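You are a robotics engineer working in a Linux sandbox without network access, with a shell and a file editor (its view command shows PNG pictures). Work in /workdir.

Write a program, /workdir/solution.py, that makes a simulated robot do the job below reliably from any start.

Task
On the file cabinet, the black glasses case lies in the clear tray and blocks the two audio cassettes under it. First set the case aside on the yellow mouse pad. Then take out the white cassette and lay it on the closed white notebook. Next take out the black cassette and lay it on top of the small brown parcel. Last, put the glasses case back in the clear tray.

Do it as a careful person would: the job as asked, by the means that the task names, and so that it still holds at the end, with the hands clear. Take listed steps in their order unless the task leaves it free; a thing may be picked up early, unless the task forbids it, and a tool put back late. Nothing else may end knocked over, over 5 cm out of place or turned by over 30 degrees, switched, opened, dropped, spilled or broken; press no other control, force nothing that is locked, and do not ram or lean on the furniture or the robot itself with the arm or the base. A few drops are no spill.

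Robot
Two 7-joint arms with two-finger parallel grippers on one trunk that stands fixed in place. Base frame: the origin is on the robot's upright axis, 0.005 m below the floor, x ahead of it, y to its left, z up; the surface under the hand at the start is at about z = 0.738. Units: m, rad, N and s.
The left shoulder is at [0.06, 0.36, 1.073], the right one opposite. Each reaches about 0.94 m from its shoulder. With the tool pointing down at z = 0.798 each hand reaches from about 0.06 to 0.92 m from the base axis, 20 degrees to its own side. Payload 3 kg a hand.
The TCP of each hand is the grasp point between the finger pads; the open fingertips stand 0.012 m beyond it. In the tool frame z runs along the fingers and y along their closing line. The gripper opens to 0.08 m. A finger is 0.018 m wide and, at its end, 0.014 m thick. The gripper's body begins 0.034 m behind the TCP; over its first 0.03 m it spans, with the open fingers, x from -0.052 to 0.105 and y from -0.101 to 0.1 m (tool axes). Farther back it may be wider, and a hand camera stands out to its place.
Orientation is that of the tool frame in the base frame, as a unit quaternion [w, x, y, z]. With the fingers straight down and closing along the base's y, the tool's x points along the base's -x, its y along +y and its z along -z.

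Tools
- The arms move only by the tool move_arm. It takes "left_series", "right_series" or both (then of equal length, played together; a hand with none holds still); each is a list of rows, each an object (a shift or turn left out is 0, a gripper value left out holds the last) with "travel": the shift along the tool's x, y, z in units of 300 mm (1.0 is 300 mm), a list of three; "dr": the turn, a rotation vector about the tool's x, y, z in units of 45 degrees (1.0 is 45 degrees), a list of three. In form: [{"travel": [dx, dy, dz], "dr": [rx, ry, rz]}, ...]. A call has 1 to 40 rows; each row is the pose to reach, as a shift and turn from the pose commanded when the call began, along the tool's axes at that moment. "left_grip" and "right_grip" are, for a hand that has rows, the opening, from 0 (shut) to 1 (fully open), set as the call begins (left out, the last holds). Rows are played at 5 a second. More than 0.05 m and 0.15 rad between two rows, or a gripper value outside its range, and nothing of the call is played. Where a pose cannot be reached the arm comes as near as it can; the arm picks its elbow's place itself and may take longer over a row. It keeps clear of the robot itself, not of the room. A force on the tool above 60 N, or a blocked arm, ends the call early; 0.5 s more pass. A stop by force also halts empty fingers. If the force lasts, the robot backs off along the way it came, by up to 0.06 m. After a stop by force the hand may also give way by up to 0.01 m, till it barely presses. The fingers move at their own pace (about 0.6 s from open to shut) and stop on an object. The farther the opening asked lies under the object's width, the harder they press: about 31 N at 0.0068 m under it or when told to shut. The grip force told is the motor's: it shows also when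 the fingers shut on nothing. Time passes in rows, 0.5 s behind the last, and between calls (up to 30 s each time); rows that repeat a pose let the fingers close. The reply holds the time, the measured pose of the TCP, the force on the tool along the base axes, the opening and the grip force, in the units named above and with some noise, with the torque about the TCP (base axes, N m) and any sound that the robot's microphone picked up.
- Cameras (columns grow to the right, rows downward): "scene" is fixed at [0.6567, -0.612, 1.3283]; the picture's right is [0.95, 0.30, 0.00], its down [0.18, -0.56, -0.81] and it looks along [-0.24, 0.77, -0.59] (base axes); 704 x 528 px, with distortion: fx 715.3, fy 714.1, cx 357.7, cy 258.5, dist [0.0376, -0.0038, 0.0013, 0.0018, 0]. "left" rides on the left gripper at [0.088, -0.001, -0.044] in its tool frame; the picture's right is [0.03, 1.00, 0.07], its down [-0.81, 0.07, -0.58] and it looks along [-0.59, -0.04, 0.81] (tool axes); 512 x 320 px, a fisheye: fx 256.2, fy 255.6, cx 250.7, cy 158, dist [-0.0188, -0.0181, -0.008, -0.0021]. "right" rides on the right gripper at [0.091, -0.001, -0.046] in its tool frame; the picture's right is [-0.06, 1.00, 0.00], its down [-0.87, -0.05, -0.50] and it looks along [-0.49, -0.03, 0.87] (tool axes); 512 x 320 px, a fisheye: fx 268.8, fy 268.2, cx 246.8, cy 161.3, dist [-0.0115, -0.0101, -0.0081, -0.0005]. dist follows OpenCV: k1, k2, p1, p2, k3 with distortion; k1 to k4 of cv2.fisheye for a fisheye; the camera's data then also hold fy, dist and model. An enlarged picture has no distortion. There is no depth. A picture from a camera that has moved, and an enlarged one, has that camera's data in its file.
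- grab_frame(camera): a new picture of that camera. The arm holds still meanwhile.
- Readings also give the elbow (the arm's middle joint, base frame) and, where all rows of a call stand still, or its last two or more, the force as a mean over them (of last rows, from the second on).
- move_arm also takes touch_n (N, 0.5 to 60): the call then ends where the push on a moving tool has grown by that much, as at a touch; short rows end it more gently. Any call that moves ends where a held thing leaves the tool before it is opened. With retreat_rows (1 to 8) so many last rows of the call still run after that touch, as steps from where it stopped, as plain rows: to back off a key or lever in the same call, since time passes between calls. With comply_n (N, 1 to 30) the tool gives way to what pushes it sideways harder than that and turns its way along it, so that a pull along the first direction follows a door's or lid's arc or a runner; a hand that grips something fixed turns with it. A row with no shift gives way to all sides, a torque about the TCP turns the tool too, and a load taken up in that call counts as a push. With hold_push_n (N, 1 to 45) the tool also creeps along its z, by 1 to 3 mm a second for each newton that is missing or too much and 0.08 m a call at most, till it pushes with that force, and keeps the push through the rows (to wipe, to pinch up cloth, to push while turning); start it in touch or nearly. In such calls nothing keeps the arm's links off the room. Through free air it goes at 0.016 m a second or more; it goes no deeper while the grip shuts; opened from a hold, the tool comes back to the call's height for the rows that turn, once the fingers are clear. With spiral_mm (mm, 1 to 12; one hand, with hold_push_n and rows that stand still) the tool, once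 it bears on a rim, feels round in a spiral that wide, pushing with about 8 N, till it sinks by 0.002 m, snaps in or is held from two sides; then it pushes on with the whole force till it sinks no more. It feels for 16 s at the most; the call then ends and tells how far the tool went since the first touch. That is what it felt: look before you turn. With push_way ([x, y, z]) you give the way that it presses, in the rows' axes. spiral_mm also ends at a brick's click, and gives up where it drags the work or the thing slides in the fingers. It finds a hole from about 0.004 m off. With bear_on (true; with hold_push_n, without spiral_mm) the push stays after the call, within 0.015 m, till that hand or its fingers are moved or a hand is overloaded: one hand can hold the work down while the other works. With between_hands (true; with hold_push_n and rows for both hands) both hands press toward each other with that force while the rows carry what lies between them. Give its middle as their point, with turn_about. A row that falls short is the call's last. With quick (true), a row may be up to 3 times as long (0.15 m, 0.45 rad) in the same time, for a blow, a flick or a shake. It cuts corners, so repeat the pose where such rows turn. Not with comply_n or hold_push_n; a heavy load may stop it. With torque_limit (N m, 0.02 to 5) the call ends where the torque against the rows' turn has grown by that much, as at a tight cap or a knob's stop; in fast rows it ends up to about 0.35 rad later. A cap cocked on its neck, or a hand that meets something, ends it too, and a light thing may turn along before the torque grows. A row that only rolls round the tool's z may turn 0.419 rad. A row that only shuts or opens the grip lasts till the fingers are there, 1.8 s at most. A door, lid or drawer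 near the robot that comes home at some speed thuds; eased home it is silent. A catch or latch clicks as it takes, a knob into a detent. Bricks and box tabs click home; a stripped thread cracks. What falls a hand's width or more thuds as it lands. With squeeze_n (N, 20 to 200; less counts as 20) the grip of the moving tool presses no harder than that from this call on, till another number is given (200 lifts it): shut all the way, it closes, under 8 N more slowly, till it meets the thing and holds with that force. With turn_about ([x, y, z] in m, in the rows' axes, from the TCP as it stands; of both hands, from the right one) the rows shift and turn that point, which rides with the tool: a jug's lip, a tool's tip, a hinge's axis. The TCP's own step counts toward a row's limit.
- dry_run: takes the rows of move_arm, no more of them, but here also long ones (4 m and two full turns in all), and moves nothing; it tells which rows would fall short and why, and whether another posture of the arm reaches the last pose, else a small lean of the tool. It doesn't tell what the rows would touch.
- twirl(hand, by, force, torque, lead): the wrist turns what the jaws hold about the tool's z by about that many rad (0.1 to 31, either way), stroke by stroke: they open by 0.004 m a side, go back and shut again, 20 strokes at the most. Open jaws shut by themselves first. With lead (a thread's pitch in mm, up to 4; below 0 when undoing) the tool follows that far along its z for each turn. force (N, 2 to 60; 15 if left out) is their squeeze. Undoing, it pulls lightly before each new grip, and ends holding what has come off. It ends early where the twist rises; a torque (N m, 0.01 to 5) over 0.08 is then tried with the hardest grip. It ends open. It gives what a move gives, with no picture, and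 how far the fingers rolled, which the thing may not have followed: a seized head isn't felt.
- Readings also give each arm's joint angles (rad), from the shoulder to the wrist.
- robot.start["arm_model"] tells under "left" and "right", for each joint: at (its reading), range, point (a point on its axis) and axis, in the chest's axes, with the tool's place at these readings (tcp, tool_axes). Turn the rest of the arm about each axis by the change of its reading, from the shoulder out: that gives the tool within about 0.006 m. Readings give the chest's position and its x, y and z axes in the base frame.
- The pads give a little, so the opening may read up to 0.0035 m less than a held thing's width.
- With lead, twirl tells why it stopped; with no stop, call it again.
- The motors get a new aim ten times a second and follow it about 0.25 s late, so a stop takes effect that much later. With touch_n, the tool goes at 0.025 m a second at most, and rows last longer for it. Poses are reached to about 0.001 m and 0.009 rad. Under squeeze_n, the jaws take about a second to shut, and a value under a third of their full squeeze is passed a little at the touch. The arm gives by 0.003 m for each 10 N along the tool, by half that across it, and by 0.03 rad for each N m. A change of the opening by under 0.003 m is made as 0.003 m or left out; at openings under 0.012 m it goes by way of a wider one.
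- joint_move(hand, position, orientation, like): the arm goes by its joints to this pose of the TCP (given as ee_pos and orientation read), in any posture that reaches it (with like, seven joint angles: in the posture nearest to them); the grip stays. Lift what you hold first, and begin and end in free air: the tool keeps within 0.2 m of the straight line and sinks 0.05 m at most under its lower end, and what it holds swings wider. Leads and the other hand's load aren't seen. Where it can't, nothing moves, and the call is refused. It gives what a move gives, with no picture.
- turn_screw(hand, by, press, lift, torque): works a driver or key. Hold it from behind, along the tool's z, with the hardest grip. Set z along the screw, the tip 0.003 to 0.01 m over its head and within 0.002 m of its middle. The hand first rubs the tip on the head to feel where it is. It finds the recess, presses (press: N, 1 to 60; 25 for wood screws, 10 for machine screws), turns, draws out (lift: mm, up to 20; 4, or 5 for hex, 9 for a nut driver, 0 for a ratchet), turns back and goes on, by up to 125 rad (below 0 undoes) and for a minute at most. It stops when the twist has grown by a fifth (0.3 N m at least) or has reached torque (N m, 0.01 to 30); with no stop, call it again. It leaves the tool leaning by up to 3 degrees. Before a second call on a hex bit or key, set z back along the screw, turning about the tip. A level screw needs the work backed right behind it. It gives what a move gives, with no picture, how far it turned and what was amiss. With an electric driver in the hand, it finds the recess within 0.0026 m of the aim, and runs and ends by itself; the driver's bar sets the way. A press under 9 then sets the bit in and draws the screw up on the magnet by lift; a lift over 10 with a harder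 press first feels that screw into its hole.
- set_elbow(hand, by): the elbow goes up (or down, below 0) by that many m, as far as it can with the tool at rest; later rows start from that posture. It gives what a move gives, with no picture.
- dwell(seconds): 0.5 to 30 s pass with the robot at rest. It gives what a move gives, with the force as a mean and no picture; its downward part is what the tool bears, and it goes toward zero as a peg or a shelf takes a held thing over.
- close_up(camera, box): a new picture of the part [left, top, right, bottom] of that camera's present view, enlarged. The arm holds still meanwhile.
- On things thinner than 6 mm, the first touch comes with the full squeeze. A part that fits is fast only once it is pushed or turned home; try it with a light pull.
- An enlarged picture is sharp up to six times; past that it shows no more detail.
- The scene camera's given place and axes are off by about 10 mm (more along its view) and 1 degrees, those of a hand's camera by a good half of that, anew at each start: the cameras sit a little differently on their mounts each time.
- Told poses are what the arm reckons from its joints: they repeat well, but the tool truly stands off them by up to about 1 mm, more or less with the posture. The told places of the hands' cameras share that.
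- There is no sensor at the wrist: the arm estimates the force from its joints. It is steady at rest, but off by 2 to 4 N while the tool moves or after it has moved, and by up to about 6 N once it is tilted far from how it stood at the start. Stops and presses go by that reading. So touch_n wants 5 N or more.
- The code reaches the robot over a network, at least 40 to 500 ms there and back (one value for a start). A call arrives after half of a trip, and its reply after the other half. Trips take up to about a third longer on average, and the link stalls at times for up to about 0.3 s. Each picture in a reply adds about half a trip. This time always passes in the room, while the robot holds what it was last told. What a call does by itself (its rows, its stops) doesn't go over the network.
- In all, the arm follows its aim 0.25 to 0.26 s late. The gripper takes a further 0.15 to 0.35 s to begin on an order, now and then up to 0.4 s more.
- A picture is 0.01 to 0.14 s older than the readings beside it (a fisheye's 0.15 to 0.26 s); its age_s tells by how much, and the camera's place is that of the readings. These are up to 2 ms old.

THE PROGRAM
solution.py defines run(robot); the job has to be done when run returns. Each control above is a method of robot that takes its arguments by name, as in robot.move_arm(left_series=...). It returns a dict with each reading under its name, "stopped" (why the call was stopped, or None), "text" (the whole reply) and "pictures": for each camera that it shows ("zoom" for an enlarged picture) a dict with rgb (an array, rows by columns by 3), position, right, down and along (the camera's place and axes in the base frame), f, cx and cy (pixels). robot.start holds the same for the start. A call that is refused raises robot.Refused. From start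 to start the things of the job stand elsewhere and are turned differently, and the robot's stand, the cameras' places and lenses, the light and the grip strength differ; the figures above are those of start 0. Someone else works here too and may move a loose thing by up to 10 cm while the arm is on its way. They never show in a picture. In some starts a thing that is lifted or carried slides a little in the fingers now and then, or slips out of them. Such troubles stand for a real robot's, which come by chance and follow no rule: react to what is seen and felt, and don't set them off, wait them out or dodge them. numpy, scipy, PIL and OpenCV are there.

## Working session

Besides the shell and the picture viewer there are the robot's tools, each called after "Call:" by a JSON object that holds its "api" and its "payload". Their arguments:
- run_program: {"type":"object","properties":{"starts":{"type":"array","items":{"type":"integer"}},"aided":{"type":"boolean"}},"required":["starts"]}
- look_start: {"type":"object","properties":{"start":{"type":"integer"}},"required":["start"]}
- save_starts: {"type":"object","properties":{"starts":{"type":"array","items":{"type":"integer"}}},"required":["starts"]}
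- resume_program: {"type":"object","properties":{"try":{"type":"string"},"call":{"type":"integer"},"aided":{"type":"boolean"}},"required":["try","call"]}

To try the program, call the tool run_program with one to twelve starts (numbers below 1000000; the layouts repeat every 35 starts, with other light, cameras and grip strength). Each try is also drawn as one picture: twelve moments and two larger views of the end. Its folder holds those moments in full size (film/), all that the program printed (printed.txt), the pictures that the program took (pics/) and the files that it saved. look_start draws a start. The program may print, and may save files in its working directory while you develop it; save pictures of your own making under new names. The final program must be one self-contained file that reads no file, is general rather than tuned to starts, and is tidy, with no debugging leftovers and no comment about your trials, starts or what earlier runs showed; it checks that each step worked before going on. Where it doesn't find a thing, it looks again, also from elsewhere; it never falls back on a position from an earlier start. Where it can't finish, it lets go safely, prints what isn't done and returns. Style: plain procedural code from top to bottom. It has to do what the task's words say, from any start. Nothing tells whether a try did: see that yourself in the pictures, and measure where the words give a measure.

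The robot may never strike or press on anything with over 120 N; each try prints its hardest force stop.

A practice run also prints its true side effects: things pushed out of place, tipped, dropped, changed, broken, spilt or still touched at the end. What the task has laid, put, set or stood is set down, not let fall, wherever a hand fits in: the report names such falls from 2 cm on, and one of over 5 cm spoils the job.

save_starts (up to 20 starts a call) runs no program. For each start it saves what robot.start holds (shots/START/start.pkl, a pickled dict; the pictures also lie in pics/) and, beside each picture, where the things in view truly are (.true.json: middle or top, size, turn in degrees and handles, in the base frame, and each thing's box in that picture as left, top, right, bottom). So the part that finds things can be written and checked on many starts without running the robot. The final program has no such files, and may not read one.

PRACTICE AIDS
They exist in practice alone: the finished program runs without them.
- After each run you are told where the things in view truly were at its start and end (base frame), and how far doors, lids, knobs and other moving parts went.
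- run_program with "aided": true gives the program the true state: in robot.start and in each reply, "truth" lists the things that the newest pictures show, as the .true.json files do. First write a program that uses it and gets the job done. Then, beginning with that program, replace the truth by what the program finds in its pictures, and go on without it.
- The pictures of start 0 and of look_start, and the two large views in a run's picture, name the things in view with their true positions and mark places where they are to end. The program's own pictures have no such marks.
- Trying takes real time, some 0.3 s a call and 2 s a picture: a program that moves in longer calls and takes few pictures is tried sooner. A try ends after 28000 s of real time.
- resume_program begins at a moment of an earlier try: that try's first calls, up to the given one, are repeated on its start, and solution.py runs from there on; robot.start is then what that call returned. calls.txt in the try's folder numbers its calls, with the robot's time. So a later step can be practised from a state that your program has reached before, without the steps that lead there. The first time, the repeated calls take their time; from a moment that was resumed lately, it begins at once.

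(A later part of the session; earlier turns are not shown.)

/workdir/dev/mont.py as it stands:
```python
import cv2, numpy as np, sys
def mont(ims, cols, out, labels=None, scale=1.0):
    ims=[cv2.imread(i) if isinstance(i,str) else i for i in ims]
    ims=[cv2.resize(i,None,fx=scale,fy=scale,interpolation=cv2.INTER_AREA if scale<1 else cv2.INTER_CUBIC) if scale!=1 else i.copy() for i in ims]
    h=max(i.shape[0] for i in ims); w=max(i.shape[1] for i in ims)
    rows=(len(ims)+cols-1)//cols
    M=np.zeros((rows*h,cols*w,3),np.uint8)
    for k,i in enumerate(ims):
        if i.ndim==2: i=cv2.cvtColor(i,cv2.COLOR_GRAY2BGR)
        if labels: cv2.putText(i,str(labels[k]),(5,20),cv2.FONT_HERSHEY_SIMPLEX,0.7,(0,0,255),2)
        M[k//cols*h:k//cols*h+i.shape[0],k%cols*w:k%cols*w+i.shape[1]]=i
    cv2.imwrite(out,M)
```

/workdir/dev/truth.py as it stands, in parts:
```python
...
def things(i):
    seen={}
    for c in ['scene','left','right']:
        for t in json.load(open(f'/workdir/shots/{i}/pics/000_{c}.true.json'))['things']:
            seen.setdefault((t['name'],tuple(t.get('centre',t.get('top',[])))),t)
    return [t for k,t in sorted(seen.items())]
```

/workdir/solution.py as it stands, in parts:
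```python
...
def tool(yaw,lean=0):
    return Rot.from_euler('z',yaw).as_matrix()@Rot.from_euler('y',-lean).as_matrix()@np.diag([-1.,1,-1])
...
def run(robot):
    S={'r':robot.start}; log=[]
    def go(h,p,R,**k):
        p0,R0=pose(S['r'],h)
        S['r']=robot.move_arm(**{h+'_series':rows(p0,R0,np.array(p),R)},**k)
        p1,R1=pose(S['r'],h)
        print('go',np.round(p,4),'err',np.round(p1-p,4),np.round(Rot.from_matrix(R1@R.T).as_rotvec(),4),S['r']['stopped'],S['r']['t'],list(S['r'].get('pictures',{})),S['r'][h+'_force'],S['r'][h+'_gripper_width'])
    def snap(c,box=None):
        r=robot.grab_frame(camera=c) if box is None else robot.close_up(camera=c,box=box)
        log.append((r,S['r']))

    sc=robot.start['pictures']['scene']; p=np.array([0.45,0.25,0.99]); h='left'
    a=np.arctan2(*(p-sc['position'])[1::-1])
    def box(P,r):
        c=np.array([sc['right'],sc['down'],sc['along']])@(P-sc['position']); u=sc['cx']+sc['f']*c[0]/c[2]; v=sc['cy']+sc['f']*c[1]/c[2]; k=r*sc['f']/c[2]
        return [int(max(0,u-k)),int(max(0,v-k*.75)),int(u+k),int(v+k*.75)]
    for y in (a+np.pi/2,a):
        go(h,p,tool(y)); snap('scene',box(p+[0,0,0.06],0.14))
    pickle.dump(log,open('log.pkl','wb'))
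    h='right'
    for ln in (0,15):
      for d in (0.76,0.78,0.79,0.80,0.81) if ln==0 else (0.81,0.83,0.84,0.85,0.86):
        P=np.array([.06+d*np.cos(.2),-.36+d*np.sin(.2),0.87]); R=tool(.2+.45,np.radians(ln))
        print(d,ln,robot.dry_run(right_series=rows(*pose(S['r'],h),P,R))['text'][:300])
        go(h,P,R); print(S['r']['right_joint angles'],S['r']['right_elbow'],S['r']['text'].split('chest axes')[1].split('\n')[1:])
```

View /workdir/tmp/a.png

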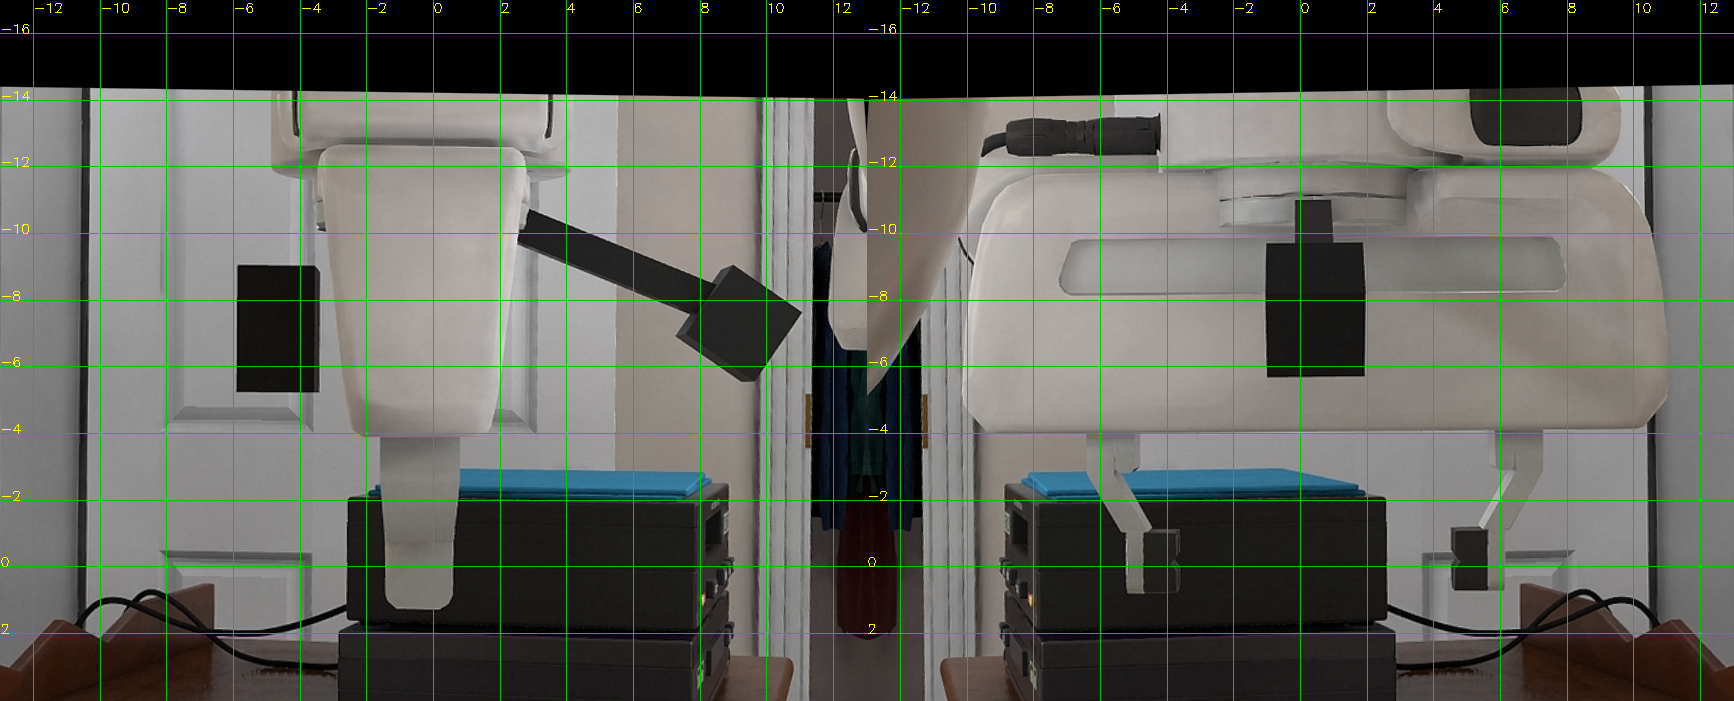

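```bash
cd /workdir; python3 - <<'E'
s=open('solution.py').read()
s=s[:s.index("    sc=robot.start")]
s=s.replace("        print('go',","        if k.get('touch_n'): print('go',")
open('dev/probe_head.py','w').write(s)
s+='''
    T={t['name']:t for t in robot.start['truth']}
    cas=sorted([t for t in robot.start['truth'] if t['name']=='audio cassette'],key=lambda t:-t['centre'][2])
    c=np.array(T['glasses case']['centre']); yaw=np.radians(T['glasses case']['yaw']+180)
    h='right'; R=tool(yaw)
    def grip(w): S['r']=robot.move_arm(right_series=[{}]*2,right_grip=w/0.08); print('grip',w,S['r']['right_gripper_width'],S['r']['t'])
    go('left',[0.33,0.33,1.2],tool(0))
    go(h,c+[0,0,0.06],R); go(h,c+[0,0,0.003],R); grip(0); go(h,c+[0,0,0.06],R)
    m=np.array(T['mouse pad']['centre']); Rm=tool(np.radians(T['mouse pad']['yaw']))
    go(h,m+[0,0,0.1],Rm); go(h,m+[0,0,0.03],Rm); go(h,m+[0,0,0.01],Rm,touch_n=6); grip(0.08); go(h,m+[0,0,0.1],Rm)
    n=np.array(T['notebook']['centre'])
    for k,t in enumerate(cas):
        c=np.array(t['centre']); c[2]=t['foot_top_z'][1]+0.012
        grip(0.04); go(h,c+[0,0,0.06],R); snap(h,[128,60,384,280]); go(h,c+[0,0,0.006],R)
        S['r']=robot.move_arm(right_series=[dict(travel=[0,0,0.001*j/0.3]) for j in range(1,13)],touch_n=6); print('touch',np.array(S['r']['right_ee_pos'])-c,S['r']['right_force'],S['r']['stopped'])
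        go(h,c+[0,0,0.006],R); grip(0.072); go(h,c+[0,0,0.004],R)
        go(h,c+[0,0,-0.0075],R,touch_n=6); snap(h); print([(x['name'],x['centre']) for x in log[-1][0]['truth'] if x['name'] in('clear tray','audio cassette')])
        grip(0); go(h,c+[0,0,0.05],R); snap(h)
        d=n+R[:,1]*0.05*(2*k-1)
        go(h,d+[0,0,0.08],R); go(h,d+[0,0,0.03],R); go(h,d,R,touch_n=6); grip(0.075); go(h,d+[0,0,0.08],R)
    snap(h)
    c=np.array(T['clear tray']['centre']); floor=cas[1]['foot_top_z'][0]; grip(0.05)
    go(h,c+[0,0,0.07],R)
    for ln,dz in ((0,0.015),(0,0.007),(0,0.003),(15,0.003)):
        Rl=tool(yaw,np.radians(ln)); c[2]=floor+dz+0.012*np.cos(np.radians(ln))+0.009*np.sin(np.radians(ln)); go(h,c+[0,0,0.02],Rl); go(h,c,Rl,touch_n=6); out=[]
        for sg in (1,-1):
            go(h,c+R[:,1]*0.02*sg,Rl); snap(h)
            t=[x for x in log[-1][0]['truth'] if x['name']=='clear tray'][0]
            out.append((np.array(S['r']['right_ee_pos'])-t['centre'])@R[:,1])
        print('lean',ln,'dz',dz,'max opening',S['r']['right_gripper_width']+out[0]-out[1],out,t['yaw'])
        go(h,c,Rl)
    pickle.dump(log,open('log.pkl','wb'))
'''
open('solution.py','w').write(s)
E
```

```text
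(no output)
```

Call:
{"api": "run_program", "payload": {"starts": [7], "aided": true}}

```text
start 7: the program ran to its end; ended at 110 s after 77 calls; force stops 0; side effects: none; picture: runs/004_start7/film.png
truly, at the start (base frame, m): glasses case middle [0.754, -0.06, 0.777], turned -131.0 degrees; mouse pad middle [0.508, -0.086, 0.731], turned -41.0 degrees; audio cassette middle [0.755, -0.06, 0.753], turned -131.0 degrees; notebook middle [0.556, 0.066, 0.736], turned -135.0 degrees; audio cassette middle [0.755, -0.06, 0.742], turned -131.0 degrees; small parcel middle [0.659, 0.201, 0.759], turned -60.0 degrees; clear tray middle [0.753, -0.064, 0.752], turned -41.0 degrees; supplement bottle middle [0.701, 0.359, 0.782], turned 174.0 degrees; writing pad middle [0.732, -0.107, 0.731], turned -41.0 degrees
truly, at the end (base frame, m): glasses case middle [0.505, -0.089, 0.751], turned 139.0 degrees; mouse pad middle [0.508, -0.086, 0.731], turned -41.0 degrees; audio cassette middle [0.593, 0.034, 0.747], turned -131.0 degrees; notebook middle [0.556, 0.067, 0.736], turned -135.0 degrees; audio cassette middle [0.519, 0.098, 0.747], turned -131.0 degrees; small parcel middle [0.659, 0.201, 0.759], turned -60.0 degrees; clear tray middle [0.764, -0.068, 0.752], turned -47.0 degrees; writing pad middle [0.738, -0.107, 0.731], turned -42.0 degrees; supplement bottle middle [0.701, 0.359, 0.782], turned 174.0 degrees
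    0.7635] err [ 0.0003 -0.0003  0.0007] [ 0.0071 -0.0012  0.0005] None 34.8 [] [0.4, -0.8, 0.1] 0.072
[('audio cassette', [0.755, -0.06, 0.753]), ('audio cassette', [0.755, -0.06, 0.742]), ('clear tray', [0.753, -0.063, 0.752])]
grip 0 0.063 37.6
go [0.5937 0.0332 0.736 ] err [0.0008 0.0007 0.0211] [0.0018 0.0008 0.0005] stopped in row 1 (right hand): the force on the tool changed by as much as was asked; the commanded pose now lies on the row's line, as far along as the tool got 44.1 [] [1.6, 0.1, 3.6] 0.063
grip 0.075 0.075 45.8
grip 0.04 0.04 48.8
touch [0.0008 0.     0.0002] [2.3, 0.1, 1.2] stopped in row 10 (right hand): the force on the tool changed by as much as was asked; the commanded pose now lies on the row's line, as far along as the tool got
grip 0.072 0.072 58.6
go [ 0.755  -0.06    0.7525] err [ 0.0005 -0.0004  0.0013] [ 0.0035 -0.0028  0.0005] stopped in row 1 (right hand): the force on the tool changed by as much as was asked; the commanded pose now lies on the row's line, as far along as the tool got 61.3 [] [1.5, 0.5, 2.3] 0.0717
[('audio cassette', [0.593, 0.034, 0.747]), ('audio cassette', [0.755, -0.059, 0.742]), ('clear tray', [0.753, -0.063, 0.752])]
grip 0 0.0628 64.0
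go [0.5183 0.0988 0.736 ] err [0.0003 0.0012 0.0233] [ 0.0045 -0.0002  0.0005] stopped in row 1 (right hand): the force on the tool changed by as much as was asked; the commanded pose now lies on the row's line, as far along as the tool got 71.1 [] [1.8, -0.9, 1.6] 0.0628
grip 0.075 0.0747 72.7
grip 0.05 0.0498 76.3
go [ 0.753 -0.064  0.764] err [-0.0001  0.0001  0.0007] [-0.0002 -0.0045  0.0005] None 81.6 [] [1.4, 0.0, 1.8] 0.0498
lean 0 dz 0.015 max opening 0.08022720956012164 [np.float64(0.016526206231809216), np.float64(-0.013901003328312431)] -41.0
go [ 0.753 -0.064  0.756] err [-0.0001 -0.0001 -0.0001] [0.0002 0.0045 0.0005] None 89.0 [] [2.0, 0.9, 1.6] 0.0498
lean 0 dz 0.007 max opening 0.07216906446655558 [np.float64(0.010978332863224805), np.float64(-0.011390731603330782)] -42.0
go [ 0.753 -0.064  0.752] err [ 0.0002  0.0005 -0.0004] [ 0.0008 -0.0018  0.0005] None 96.6 [] [2.2, 0.2, 3.1] 0.0498
lean 0 dz 0.003 max opening 0.06789433232922668 [np.float64(0.008481859070097315), np.float64(-0.009612473259129372)] -42.0
go [ 0.753  -0.064   0.7539] err [ 0.0007 -0.0002  0.0008] [0.0042 0.0033 0.0051] None 104.3 [] [0.6, 1.3, 1.1] 0.0498
lean 15 dz 0.003 max opening 0.06280225079797215 [np.float64(0.007733565062034283), np.float64(-0.0052686857359378675)] -47.0
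```

```bash
cd /workdir; head -22 runs/004_start7/printed.txt | cut -c1-200; python3 -c "
import sys,glob; sys.path.insert(0,'dev')
from mont import *
f=sorted(glob.glob('runs/004_start7/pics/*.png'))
f=[x for x in f if '000_' not in x]
mont(f[:6],3,'tmp/a.png')
"
```

```text
grip 0 0.063 8.6
go [ 0.508 -0.086  0.741] err [ 0.0002 -0.0004  0.0128] [-0.0012  0.0026  0.0006] stopped in row 1 (right hand): the force on the tool changed by as much as was asked; the commanded pose now lies on t
grip 0.08 0.08 17.9
grip 0.04 0.04 21.1
touch [0.0008 0.0011 0.0002] [0.4, 1.0, 0.8] stopped in row 12 (right hand): the force on the tool changed by as much as was asked; the commanded pose now lies on the row's line, as far along as the t
grip 0.072 0.072 32.4
go [ 0.755  -0.06    0.7635] err [ 0.0003 -0.0003  0.0007] [ 0.0071 -0.0012  0.0005] None 34.8 [] [0.4, -0.8, 0.1] 0.072
[('audio cassette', [0.755, -0.06, 0.753]), ('audio cassette', [0.755, -0.06, 0.742]), ('clear tray', [0.753, -0.063, 0.752])]
grip 0 0.063 37.6
go [0.5937 0.0332 0.736 ] err [0.0008 0.0007 0.0211] [0.0018 0.0008 0.0005] stopped in row 1 (right hand): the force on the tool changed by as much as was asked; the commanded pose now lies on the row
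grip 0.075 0.075 45.8
grip 0.04 0.04 48.8
touch [0.0008 0.     0.0002] [2.3, 0.1, 1.2] stopped in row 10 (right hand): the force on the tool changed by as much as was asked; the commanded pose now lies on the row's line, as far along as the t
grip 0.072 0.072 58.6
go [ 0.755  -0.06    0.7525] err [ 0.0005 -0.0004  0.0013] [ 0.0035 -0.0028  0.0005] stopped in row 1 (right hand): the force on the tool changed by as much as was asked; the commanded pose now lies o
[('audio cassette', [0.593, 0.034, 0.747]), ('audio cassette', [0.755, -0.059, 0.742]), ('clear tray', [0.753, -0.063, 0.752])]
grip 0 0.0628 64.0
go [0.5183 0.0988 0.736 ] err [0.0003 0.0012 0.0233] [ 0.0045 -0.0002  0.0005] stopped in row 1 (right hand): the force on the tool changed by as much as was asked; the commanded pose now lies on the 
grip 0.075 0.0747 72.7
grip 0.05 0.0498 76.3
go [ 0.753 -0.064  0.764] err [-0.0001  0.0001  0.0007] [-0.0002 -0.0045  0.0005] None 81.6 [] [1.4, 0.0, 1.8] 0.0498
lean 0 dz 0.015 max opening 0.08022720956012164 [np.float64(0.016526206231809216), np.float64(-0.013901003328312431)] -41.0
```

View /workdir/tmp/a.png

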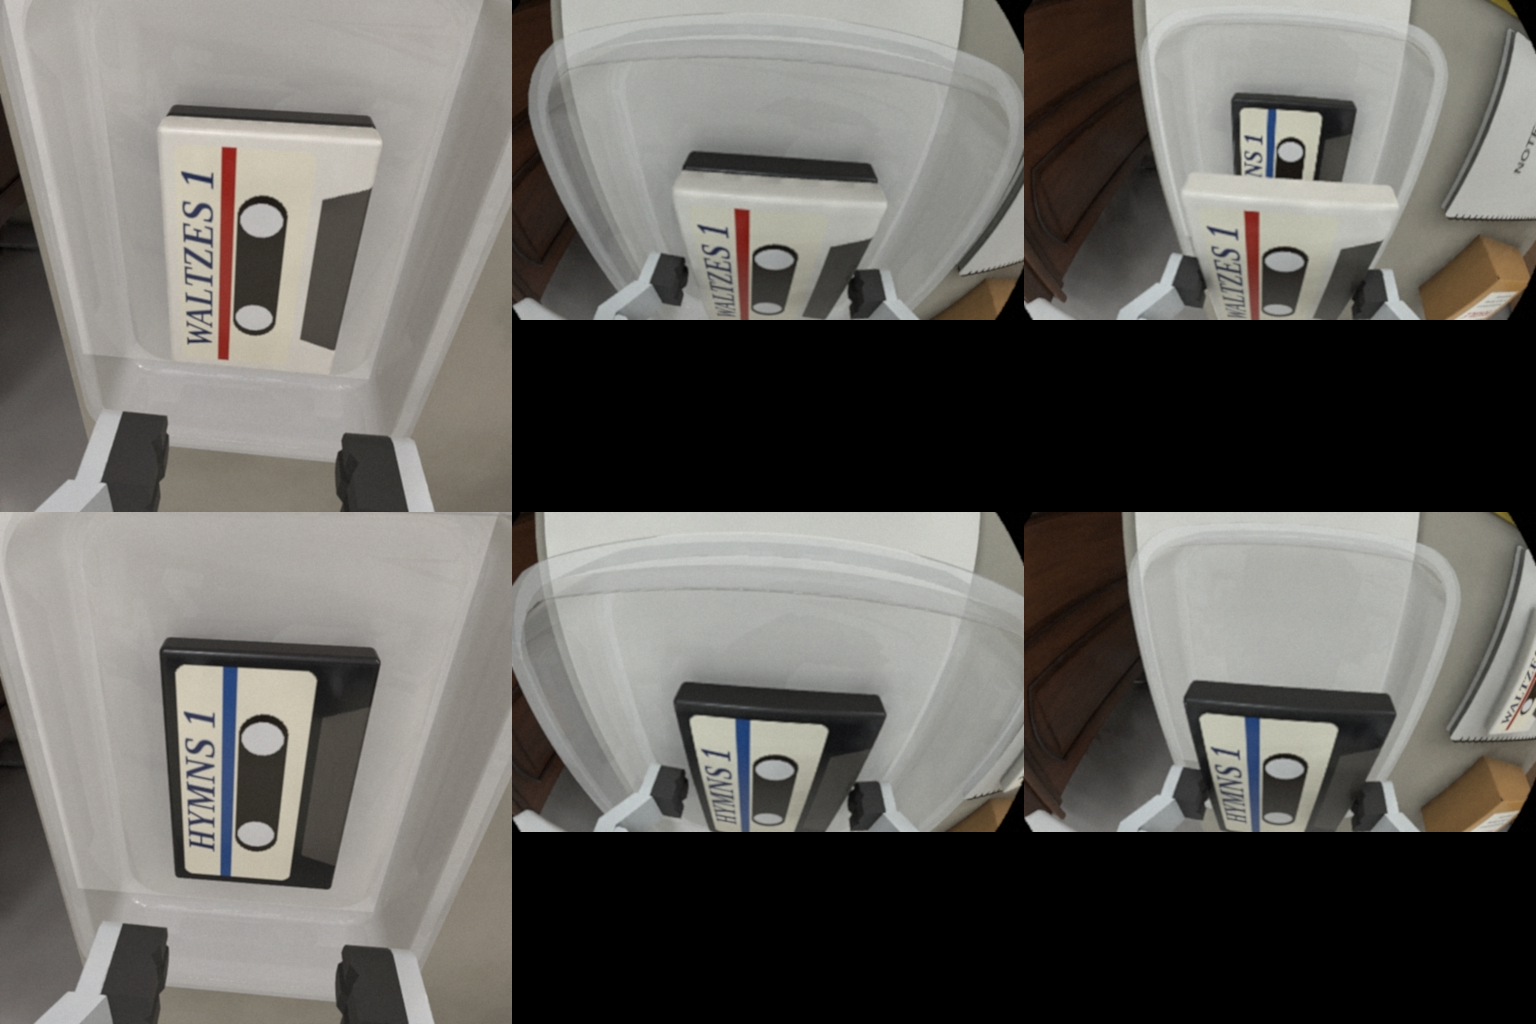

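```bash
cd /workdir; cat > dev/motion.py <<'E'
import itertools
from types import SimpleNamespace

import cv2
import numpy as np
from scipy import fft, ndimage
from scipy.optimize import least_squares
from scipy.spatial import cKDTree
from scipy.spatial.transform import Rotation

HANDS = ("right", "left")
OTHER = {"right": "left", "left": "right"}
SHOULDER = {"right": np.array([0.06, -0.36, 1.073]), "left": np.array([0.06, 0.36, 1.073])}
UPPER_ARM, FOREARM = 0.3266, 0.3928
DOWN = np.diag([-1.0, 1.0, -1.0, 1.0])
UP = np.array([0.0, 0.0, 1.0])
WORK_MIDDLE = np.array([0.68, 0.03, 0.738])
TIP = 0.012
OPEN = 0.08

world = SimpleNamespace()


class Setback(Exception):
    """A step did not work; the caller looks again and retries."""


def frame(position, yaw=0.0, pitch=0.0, roll=0.0):
    pose = np.eye(4)
    pose[:3, :3] = Rotation.from_euler("ZYX", [yaw, pitch, roll]).as_matrix()
    pose[:3, 3] = position
    return pose


def angles(pose):
    return Rotation.from_matrix(pose[:3, :3]).as_euler("ZYX")


def tool_pose(position, yaw, lean=0.0):
    return frame(position, yaw, -lean) @ DOWN


def raised(pose, by):
    return frame(by * UP) @ pose


def apply(pose, points):
    return np.asarray(points) @ pose[:3, :3].T + pose[:3, 3]


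def unit(vectors):
    return vectors / (np.linalg.norm(vectors, axis=-1, keepdims=True) + 1e-12)


def bearing(hand, point):
    return np.arctan2(point[1] - SHOULDER[hand][1], point[0] - SHOULDER[hand][0])


def tcp(hand):
    w, x, y, z = world.reading[hand + "_orientation"]
    pose = frame(world.reading[hand + "_ee_pos"])
    pose[:3, :3] = Rotation.from_quat([x, y, z, w]).as_matrix()
    return pose


def opening(hand):
    return world.reading[hand + "_gripper_width"]


def wrist(hand, pose):
    """The wrist's centre and the direction from there to the tool's axis."""
    along = pose[:3, 2]
    flange = pose[:3, 3] - 0.207 * along
    outward = flange - SHOULDER[hand]
    outward = unit(outward - (outward @ along) * along)
    return flange - 0.088 * outward, outward


def spare_reach(hand, pose):
    """How much farther the arm could stretch; below zero where it can't take the pose."""
    centre, outward = wrist(hand, pose)
    span = np.linalg.norm(centre - SHOULDER[hand])
    if outward @ pose[:3, 0] > 0.25 or span < 0.27:
        return -1.0
    return UPPER_ARM + FOREARM - 0.005 - span


HAND_BALLS = np.array(
    [(0, y, -0.054, 0.021) for y in np.linspace(-0.084, 0.084, 9)]
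    + [(0, y, -0.088, 0.034) for y in np.linspace(-0.074, 0.074, 5)]
    + [(0, y, -0.14, 0.045) for y in (-0.055, 0, 0.055)]
    + [(-0.042, 0, -0.066, 0.024), (0.095, 0, -0.068, 0.024), (0.055, 0, -0.086, 0.015)]
    + [(0, 0, -0.2, 0.055), (0, 0, -0.26, 0.055)]
)


def arm_balls(hand, pose, width=None):
    """Balls (x, y, z, radius) that cover the hand and forearm, and the fingers if a width is given."""
    balls = HAND_BALLS
    if width is not None:
        finger = [(0.007, 0.004, 0.012), (0.014, -0.011, 0.012), (0.019, -0.027, 0.014)]
        balls = np.vstack([balls] + [(0, side * (width / 2 + y), z, r) for side in (-1, 1) for y, z, r in finger])
    balls = np.column_stack([apply(pose, balls[:, :3]), balls[:, 3]])
    centre = wrist(hand, pose)[0]
    span = np.linalg.norm(SHOULDER[hand] - centre)
    back = (SHOULDER[hand] - centre) / span
    foot = min((span**2 + FOREARM**2 - UPPER_ARM**2) / (2 * span), FOREARM)
    elbow = centre + foot * back + np.sqrt(FOREARM**2 - foot**2) * unit(UP - back[2] * back)
    return np.vstack([balls, np.linspace([*centre, 0.09], [*elbow, 0.075], 7)])


def between(start, goal, step=0.04):
    """Poses from start to goal; the heading never turns through the robot's own side."""
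    a, b = (np.r_[pose[:3, 3], angles(pose @ DOWN)] for pose in (start, goal))
    count = max(np.linalg.norm(b[:3] - a[:3]) / step, np.abs(b[3:] - a[3:]).sum() / 0.13)
    return [frame(v[:3], *v[3:]) @ DOWN for v in np.linspace(a, b, int(count) + 2)[1:]]


def play(hand, poses, width=None, touch=None):
    """Move through the poses. Returns whether the arm was stopped on the way."""
    for first in range(0, len(poses), 40):
        origin = np.linalg.inv(tcp(hand))
        steps = [origin @ pose for pose in poses[first:first + 40]]
        order = {hand + "_series": [
            {"travel": (step[:3, 3] / 0.3).tolist(),
             "dr": (Rotation.from_matrix(step[:3, :3]).as_rotvec() / (np.pi / 4)).tolist()} for step in steps]}
        if width is not None:
            order[hand + "_grip"] = float(np.clip(width / OPEN, 0, 1))
        if touch is not None:
            order["touch_n"] = touch
        world.reading = world.robot.move_arm(**order)
        if world.reading["stopped"]:
            return True
    return False


def glide(hand, goal, step=0.04, width=None):
    return play(hand, between(tcp(hand), goal, step) + [goal] * 2, width)


def feel(hand, goal, step=0.002):
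    """Creep to the goal. Returns whether something was touched before it."""
    return play(hand, between(tcp(hand), goal, step), touch=7)


def set_grip(hand, width):
    play(hand, [tcp(hand)] * 2, width)
E
cat > dev/collect.py <<'E'

import pickle
LOG = []
def box_points(thing):
    axes = [np.linspace(-s / 2, s / 2, int(s / 0.012) + 2) for s in thing.size]
    return apply(thing.pose, np.stack(np.meshgrid(*axes), -1).reshape(-1, 3))

def obstacles(*ignored):
    return cKDTree(np.vstack([world.clutter] + [box_points(t) for n, t in world.things.items() if n not in ignored]))

def clearance(tree, balls):
    return float(np.min(tree.query(balls[:, :3], distance_upper_bound=0.16)[0].clip(0, 0.16) - balls[:, 3]))

def held_balls(pose):
    if world.held is None:
        return np.zeros((0, 4))
    name, grasp = world.held
    L, W, H = world.things[name].size
    r = max(H / 2, 0.008)
    pts = [(x, y, 0) for x in np.linspace(-L/2 + r, L/2 - r, 8) for y in np.linspace(-W/2 + r, W/2 - r, 5)]
    return np.column_stack([apply(pose @ np.linalg.inv(grasp), pts), np.full(len(pts), r + 0.002)])

def travel(hand, goal):
    start = tcp(hand)
    tree = obstacles(world.held[0] if world.held else None)
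    def room(pose):
        return clearance(tree, np.vstack([arm_balls(hand, pose, opening(hand)), held_balls(pose)]))
    wanted = min(0.02, room(start) - 0.003, room(goal) - 0.003)
    routes = []
    for height in np.arange(min(start[2, 3], goal[2, 3], world.top + 0.36), world.top + 0.38, 0.02):
        corners = [start]
        for end in (start, goal):
            corner = raised(end, max(0, height - end[2, 3]))
            short = np.clip(-spare_reach(hand, corner), 0, 0.05)
            corner[:3, 3] += short * unit(SHOULDER[hand] - corner[:3, 3])
            corners.append(corner)
        corners.append(goal)
        route = [p for a, b in zip(corners, corners[1:]) for p in between(a, b, 0.03)]
        routes.append((min(map(room, route)), route))
        if routes[-1][0] >= wanted:
            break
    best, route = max(routes, key=lambda r: r[0])
    if best < 0.01: print('tight route', round(best, 3))
    return play(hand, route + [goal] * 2)

def watch_pose(hand):
    position = np.array([0.36, 0.9 * SHOULDER[hand][1], 1.17])
    return tool_pose(position, np.arctan2(*(WORK_MIDDLE - position)[1::-1]), 0.25)

def view_pose(hand, target, yaw, lean, distance):
    pose = tool_pose(np.zeros(3), yaw, lean)
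    pose[:3, 3] = target - apply(pose @ world.mount[hand], [0, 0, distance])
    return pose

def camera_pose(picture):
    pose = frame(picture["position"])
    pose[:3, :3] = np.column_stack([picture["right"], picture["down"], picture["along"]])
    return pose

def snap(hand, centre, radius, tag):
    lens = world.robot.start["pictures"][hand]
    x, y, z = apply(np.linalg.inv(tcp(hand) @ world.mount[hand]), centre)
    middle = np.array([lens["cx"], lens["cy"]]) + lens["f"] * np.arctan2(np.hypot(x, y), z) * unit(np.array([x, y]))
    half = lens["f"] * np.arctan(radius / np.linalg.norm([x, y, z])) * np.array([1, 0.5])
    limit = np.array(lens["rgb"].shape[1::-1])
    middle = np.clip(middle, half, limit - half)
    box = [int(v) for v in np.r_[middle - half, middle + half]]
    r = world.robot.close_up(camera=hand, box=box)
    LOG.append(dict(tag=tag, hand=hand, pic=r['pictures']['zoom'], truth=r['truth'], reading={k: v for k, v in world.reading.items() if k not in ('text', 'pictures', 'truth')}, held=world.held, holder=world.holder, box=box))
    learn(r['truth'])
    LOG[-1]['things'] = {n: (t.pose.copy(), t.size.copy()) for n, t in world.things.items()}

NAMES = {'glasses case': 'case', 'mouse pad': 'pad', 'notebook': 'notebook', 'small parcel': 'parcel', 'clear tray': 'tray'}
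def learn(truth):
    cas = [t for t in truth if t['name'] == 'audio cassette']
    named = [(NAMES[t['name']], t) for t in truth if t['name'] in NAMES]
    if len(cas) == 2:
        named += list(zip(('white', 'black'), cas))
    elif cas and 'white' in world.things:
        def where(n): return tcp(world.holder)[:3, 3] if world.held and world.held[0] == n else world.things[n].pose[:3, 3]
        named.append((min(('white', 'black'), key=lambda n: np.linalg.norm(where(n) - cas[0]['centre'])), cas[0]))
    for n, t in named:
        size, yaw = np.array(t['size']), np.radians(t['yaw'])
        if size[0] < size[1]: size, yaw = size[[1, 0, 2]], yaw + np.pi / 2
        if n in world.things and not (world.held and world.held[0] == n):
            d = np.linalg.norm(world.things[n].pose[:3, 3] - t['centre'])
            if d > 0.004: print('  MOVED', n, round(d, 3), 't', world.reading['t'], 'tilt', t['tilt'], 'yaw', t['yaw'], np.degrees(angles(world.things[n].pose)[0]).round())
        world.things[n] = SimpleNamespace(pose=frame(t['centre'], yaw), size=size, tilt=t['tilt'])
    for t in truth:
        if t['name'] not in NAMES and t['name'] not in ('audio cassette', 'writing pad') and 'size' in t and 'centre' in t and max(t['size']) < 0.3:
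            key = (t['name'], round(t['centre'][0], 2), round(t['centre'][1], 2))
            if key not in world.known:
                world.known.add(key)
                top = t['foot_top_z'][1]; s = t['size'][:2] if t['name'] != 'lid' else (0.09, 0.09)
                if top > 0.75: world.clutter = np.vstack([world.clutter, box_points(SimpleNamespace(pose=frame([*t['centre'][:2], (top + .73) / 2], np.radians(t['yaw'])), size=[*s, top - .73]))])

def grasp_pose(name, flip, lean, shift):
    height = -0.001 if name == "case" else 0.0055 - 0.008 + TIP * np.cos(lean) + 0.007 * abs(np.sin(lean))
    return frame(np.zeros(3), flip) @ tool_pose([-shift, 0, height], 0, lean)

def pose_cost(hand, pose, tree):
    spare = spare_reach(hand, pose)
    if spare < 0: return np.inf
    room = min(clearance(tree, arm_balls(hand, raised(pose, h))) for h in (0, 0.05))
    return 30 * max(0, 0.015 - spare) + 3 * (max(0, 0.03 - room) / 0.03) ** 2 + 0.2 * (1 + wrist(hand, pose)[1] @ pose[:3, 0])

def lay_options(name, place):
    P = world.things[place]; T = world.things[name]
    z = -P.size[2] / 2 + 0.004 if place == 'tray' else P.size[2] / 2
    turns = (0, np.pi) if name == 'case' else np.arange(0, 6.28, np.pi / 12)
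    return [(P.pose @ frame([0, 0, z + T.size[2] / 2], a), 0.2 * abs(np.sin(2 * a)) + 0.2 * abs(np.sin(a))) for a in turns]

def best_lay(hand, name, place, grasp, tree):
    return min(((pose_cost(hand, p @ grasp, tree) + c, p) for p, c in lay_options(name, place)), key=lambda o: o[0])

def plan(name, place):
    tree = obstacles(name, 'tray', 'white', 'black', 'pad', 'notebook', place)
    out = []
    for hand, flip, lean, shift in itertools.product(HANDS, (0, np.pi), np.radians([0, 6, 12, 18]), (0, 0.01, 0.02, 0.03)):
        g = grasp_pose(name, flip, lean, shift)
        cost = pose_cost(hand, world.things[name].pose @ g, tree) + 3 * lean + 1000 * shift**2 + 10 * shift + 0.3 * (hand == 'left')
        if cost < np.inf:
            out.append((cost + best_lay(hand, name, place, g, tree)[0], hand, g, lean, shift))
    return min(out, key=lambda o: o[0])

def look(hand, name, tag):
    c = world.things[name].pose[:3, 3].copy()
    snap(hand, c, 0.13, tag + ':' + name); snap(OTHER[hand], c, 0.2, tag + ':' + name)

def in_hand(hand, name, g, tag):
    snap(hand, apply(tcp(hand), [0.025, 0, 0.005]), 0.07, tag + ':' + name)
    d = (np.linalg.inv(tcp(hand)) @ world.things[name].pose)[:3, 3] - np.linalg.inv(g)[:3, 3]
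    print('  ', tag, 'in-hand shift', (d * 1000).round(1), 'tilt', world.things[name].tilt, 'w', opening(hand))

def transfer(name, place):
    for attempt in range(5):
        cost, hand, g, lean, shift = plan(name, place); to = place
        if cost > 2.5 and name == 'black':
            alt = plan(name, 'white')
            if alt[0] + 1 < cost and np.linalg.norm((world.things['white'].pose - world.things['black'].pose)[:2, 3]) > 0.03: (cost, hand, g, lean, shift), to = alt, 'white'
        print(name, '->', to, hand, 'cost %.2f lean %.0f shift %.3f' % (cost, np.degrees(lean), shift), 't', world.reading['t'])
        world.holder = hand
        if np.linalg.norm((tcp(OTHER[hand]) - watch_pose(OTHER[hand]))[:3, 3]) > 0.02: travel(OTHER[hand], watch_pose(OTHER[hand]))
        was = world.things[name].pose.copy()
        travel(hand, raised(was @ g, 0.08)); look(hand, name, 'pre')
        if np.linalg.norm((was - world.things[name].pose)[:3, 3]) > 0.005: continue
        G = world.things[name].pose @ g
        if name == 'case':
            glide(hand, raised(G, 0.035), width=OPEN); s = feel(hand, G, 0.004)
        else:
            set_grip(hand, 0.071); glide(hand, raised(G, 0.014)); s = feel(hand, raised(G, 0.004))
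            set_grip(hand, 0.067); s = (s, feel(hand, G))
        print('   down', s, ((tcp(hand) - G)[:3, 3] * 1000).round(1), opening(hand))
        set_grip(hand, 0); print('   grip', opening(hand), world.things[name].size[1], world.reading[hand + '_grip_force'])
        world.held = (name, g)
        def lost():
            if opening(hand) > 0.04 and not world.reading['stopped']: return False
            print('   LOST?', world.reading['t'], world.reading['stopped'], opening(hand), world.reading['text'].split('chest axes')[1].split('\n')[1:])
            set_grip(hand, 0)
            if opening(hand) > 0.04: return False
            world.held = None; glide(hand, raised(tcp(hand), 0.05)); set_grip(hand, OPEN); look(hand, name, 'lost'); look(hand, name, 'lost'); return True
        glide(hand, raised(G, 0.06), 0.015)
        if lost(): continue
        in_hand(hand, name, g, 'lifted')
        for k in range(3):
            was = world.things[to].pose.copy()
            goal = best_lay(hand, name, to, g, obstacles(name, 'tray', 'white', 'black', 'pad', 'notebook', to))[1]
            travel(hand, raised(goal @ g, 0.07))
            if lost(): break
            look(hand, to, 'over')
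            if np.linalg.norm((was - world.things[to].pose)[:3, 3]) < 0.003: break
        if world.held is None: continue
        in_hand(hand, name, g, 'carried')
        glide(hand, raised(goal @ g, 0.045 if to == 'tray' else 0.02), 0.015)
        if lost(): continue
        s = feel(hand, raised(goal @ g, -0.008)); print('   set', s, ((tcp(hand) - goal @ g)[:3, 3] * 1000).round(1))
        set_grip(hand, opening(hand) + 0.009); world.held = None; world.things[name].pose = goal
        glide(hand, raised(tcp(hand), 0.09), 0.015); look(hand, name, 'after')
        if to == place and np.linalg.norm((goal - world.things[name].pose)[:3, 3]) < 0.015: return

def run(robot):
    world.robot, world.reading, world.things, world.held, world.holder = robot, robot.start, {}, None, None
    world.clutter, world.known, world.top = np.zeros((1, 3)), set(), 0.738
    world.mount = {h: np.linalg.inv(tcp(h)) @ camera_pose(robot.start['pictures'][h]) for h in HANDS}
    learn(robot.start['truth'])
    try:
        for h in HANDS:
            up = raised(tcp(h), 1.12 - tcp(h)[2, 3])
            play(h, between(tcp(h), up) + between(up, watch_pose(h)) + [watch_pose(h)] * 2)
        for h in HANDS: snap(h, WORK_MIDDLE, 0.5, 'first')
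        mid = np.mean([world.things[n].pose[:3, 3] for n in ('pad', 'tray', 'parcel')], 0)
        base = tool_pose([mid[0] - 0.1, mid[1], 1.22], 0, -0.15)
        for d in ((0, 0), (0, -0.07), (-0.07, 0), (0, 0.07)):
            glide('right', frame([*d, 0]) @ base); snap('right', apply(tcp('right') @ world.mount['right'], [0, 0, 1]), 1.0, 'survey')
        pad = world.things['pad'].pose[:3, 3]
        for h in HANDS[::-1]:
            travel(OTHER[h], watch_pose(OTHER[h]))
            for yaw, lean, dist in ((0, -0.35, 0.4), (-1.3, 0, 0.36), (-1.3, -0.1, 0.2), (0, 0.1, 0.2), (0, -0.5, 0.2), (1.3, -0.1, 0.2), (1.3, 0, 0.36)):
                for extra in np.arange(0, 0.3, 0.03):
                    p = view_pose(h, pad, bearing(h, pad) + yaw, lean, dist + extra)
                    if spare_reach(h, p) > 0 and clearance(obstacles(), arm_balls(h, p, OPEN)) > 0.03:
                        travel(h, p); snap(h, pad, 0.135, 'calib')
                        e = np.linalg.norm((tcp(h) - p)[:3, 3])
                        if e > 0.004 or world.reading['stopped']: print('calib short', h, yaw, lean, e, world.reading['stopped'])
                        break
        for name, place in (('case', 'pad'), ('white', 'notebook'), ('black', 'parcel'), ('case', 'tray')):
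            transfer(name, place)
        travel(world.holder, watch_pose(world.holder))
        for h in HANDS: snap(h, WORK_MIDDLE, 0.4, 'last')
    finally:
        pickle.dump(LOG, open('log.pkl', 'wb'))
E
cat dev/motion.py dev/collect.py > solution.py; df -h /workdir | tail -1
```

```text
/dev/vda        252G  1.5G   80G   2% /
```

Call:
{"api": "run_program", "payload": {"starts": [6], "aided": true}}

```text
start 6: the program ran to its end; ended at 259 s after 146 calls; force stops 0; side effects: none; picture: runs/005_start6/film.png
truly, at the start (base frame, m): glasses case middle [0.861, -0.055, 0.787], turned -133.0 degrees; mouse pad middle [0.524, -0.075, 0.739], turned 72.0 degrees; audio cassette middle [0.861, -0.055, 0.762], turned -133.0 degrees; notebook middle [0.661, 0.136, 0.744], turned 138.0 degrees; audio cassette middle [0.861, -0.055, 0.751], turned -133.0 degrees; small parcel middle [0.893, 0.202, 0.768], turned -143.0 degrees; clear tray middle [0.861, -0.056, 0.761], turned -43.0 degrees; junior shampoo bottle flip lid middle [0.674, -0.257, 0.938], turned to -0.0 degrees (shut 0.0, open 150.0); junior shampoo bottle middle [0.674, -0.257, 0.835], turned -18.0 degrees; writing pad middle [0.836, -0.1, 0.74], turned -43.0 degrees
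truly, at the end (base frame, m): glasses case middle [0.864, -0.06, 0.765], turned -133.0 degrees; mouse pad middle [0.524, -0.075, 0.739], turned 72.0 degrees; audio cassette middle [0.663, 0.137, 0.756], turned -132.0 degrees; notebook middle [0.661, 0.136, 0.744], turned 138.0 degrees; audio cassette middle [0.894, 0.201, 0.803], turned -173.0 degrees; small parcel middle [0.893, 0.202, 0.768], turned -143.0 degrees; clear tray middle [0.861, -0.056, 0.761], turned -43.0 degrees; fabric bundle middle [0.363, 0.698, 1.161], turned -45.0 degrees; fabric bundle middle [0.362, 0.7, 1.141], turned -42.0 degrees; fabric bundle middle [0.362, 0.7, 1.121], turned -43.0 degrees; junior shampoo bottle flip lid middle [0.674, -0.257, 0.938], turned to -0.0 degrees (shut 0.0, open 150.0)
truly, parts that move: junior shampoo bottle flip lid turns from 0 (shut) to 150 (open) degrees: -0 at the start, -0 to -0 on the way, -0 at the end
case -> pad right cost 4.12 lean 12 shift 0.030 t 82.0
   down False [-0.   0.1  0.2] 0.0799
   grip 0.0573 0.063 54.5
   lifted in-hand shift [ 0.2 -0.5  0.7] tilt 0 w 0.0573
   carried in-hand shift [0.3 0.3 0.8] tilt 0 w 0.0573
   set True [0.5 0.1 0.3]
white -> notebook right cost 7.04 lean 18 shift 0.020 t 110.2
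   down (False, False) [-0.3 -0.5 -0.1] 0.0671
   grip 0.0629 0.064 54.9
   lifted in-hand shift [-1.3  0.5  0.3] tilt 0 w 0.0629
   carried in-hand shift [-1.1  0.2  0.3] tilt 0 w 0.0629
   set True [0.1 0.1 0.3]
black -> white right cost 8.22 lean 18 shift 0.020 t 142.8
   down (False, False) [-0.5 -0.1 -0.3] 0.0668
   grip 0.0629 0.064 55.1
   lifted in-hand shift [-0.8  0.3 -0.1] tilt 0 w 0.0629
   carried in-hand shift [-0.3 -0.1 -0.2] tilt 0 w 0.0629
   set True [ 0.4  0.5 -0.1]
black -> parcel left cost 1.89 lean 18 shift 0.010 t 174.8
   down (False, False) [-0.5 -0.2 -0.4] 0.0671
   grip 0.0629 0.064 54.9
   lifted in-hand shift [-0.6 -0.  -0.1] tilt 1 w 0.0629
   carried in-hand shift [-0.7 -0.4 -0.3] tilt 1 w 0.0629
   set True [ 0.2 -0.7 -0.8]
case -> tray right cost 8.27 lean 18 shift 0.020 t 213.5
   down False [-0.2  0.1  0.4] 0.0798
   grip 0.0657 0.063 54.4
   lifted in-hand shift [-0.1 -3.2  0.8] tilt 1 w 0.0664
   carried in-hand shift [ 0.4 -4.   0.2] tilt 0 w 0.0662
   set True [0.5 0.4 0.3]
  MOVED case 0.005 t 251.1 tilt 1 yaw -133.0 -133.0
```

```bash
cd /workdir; du -sh runs/*
```

```text
20M	runs/002_start0
7.3M	runs/003_start1
16M	runs/004_start7
71M	runs/005_start6
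```

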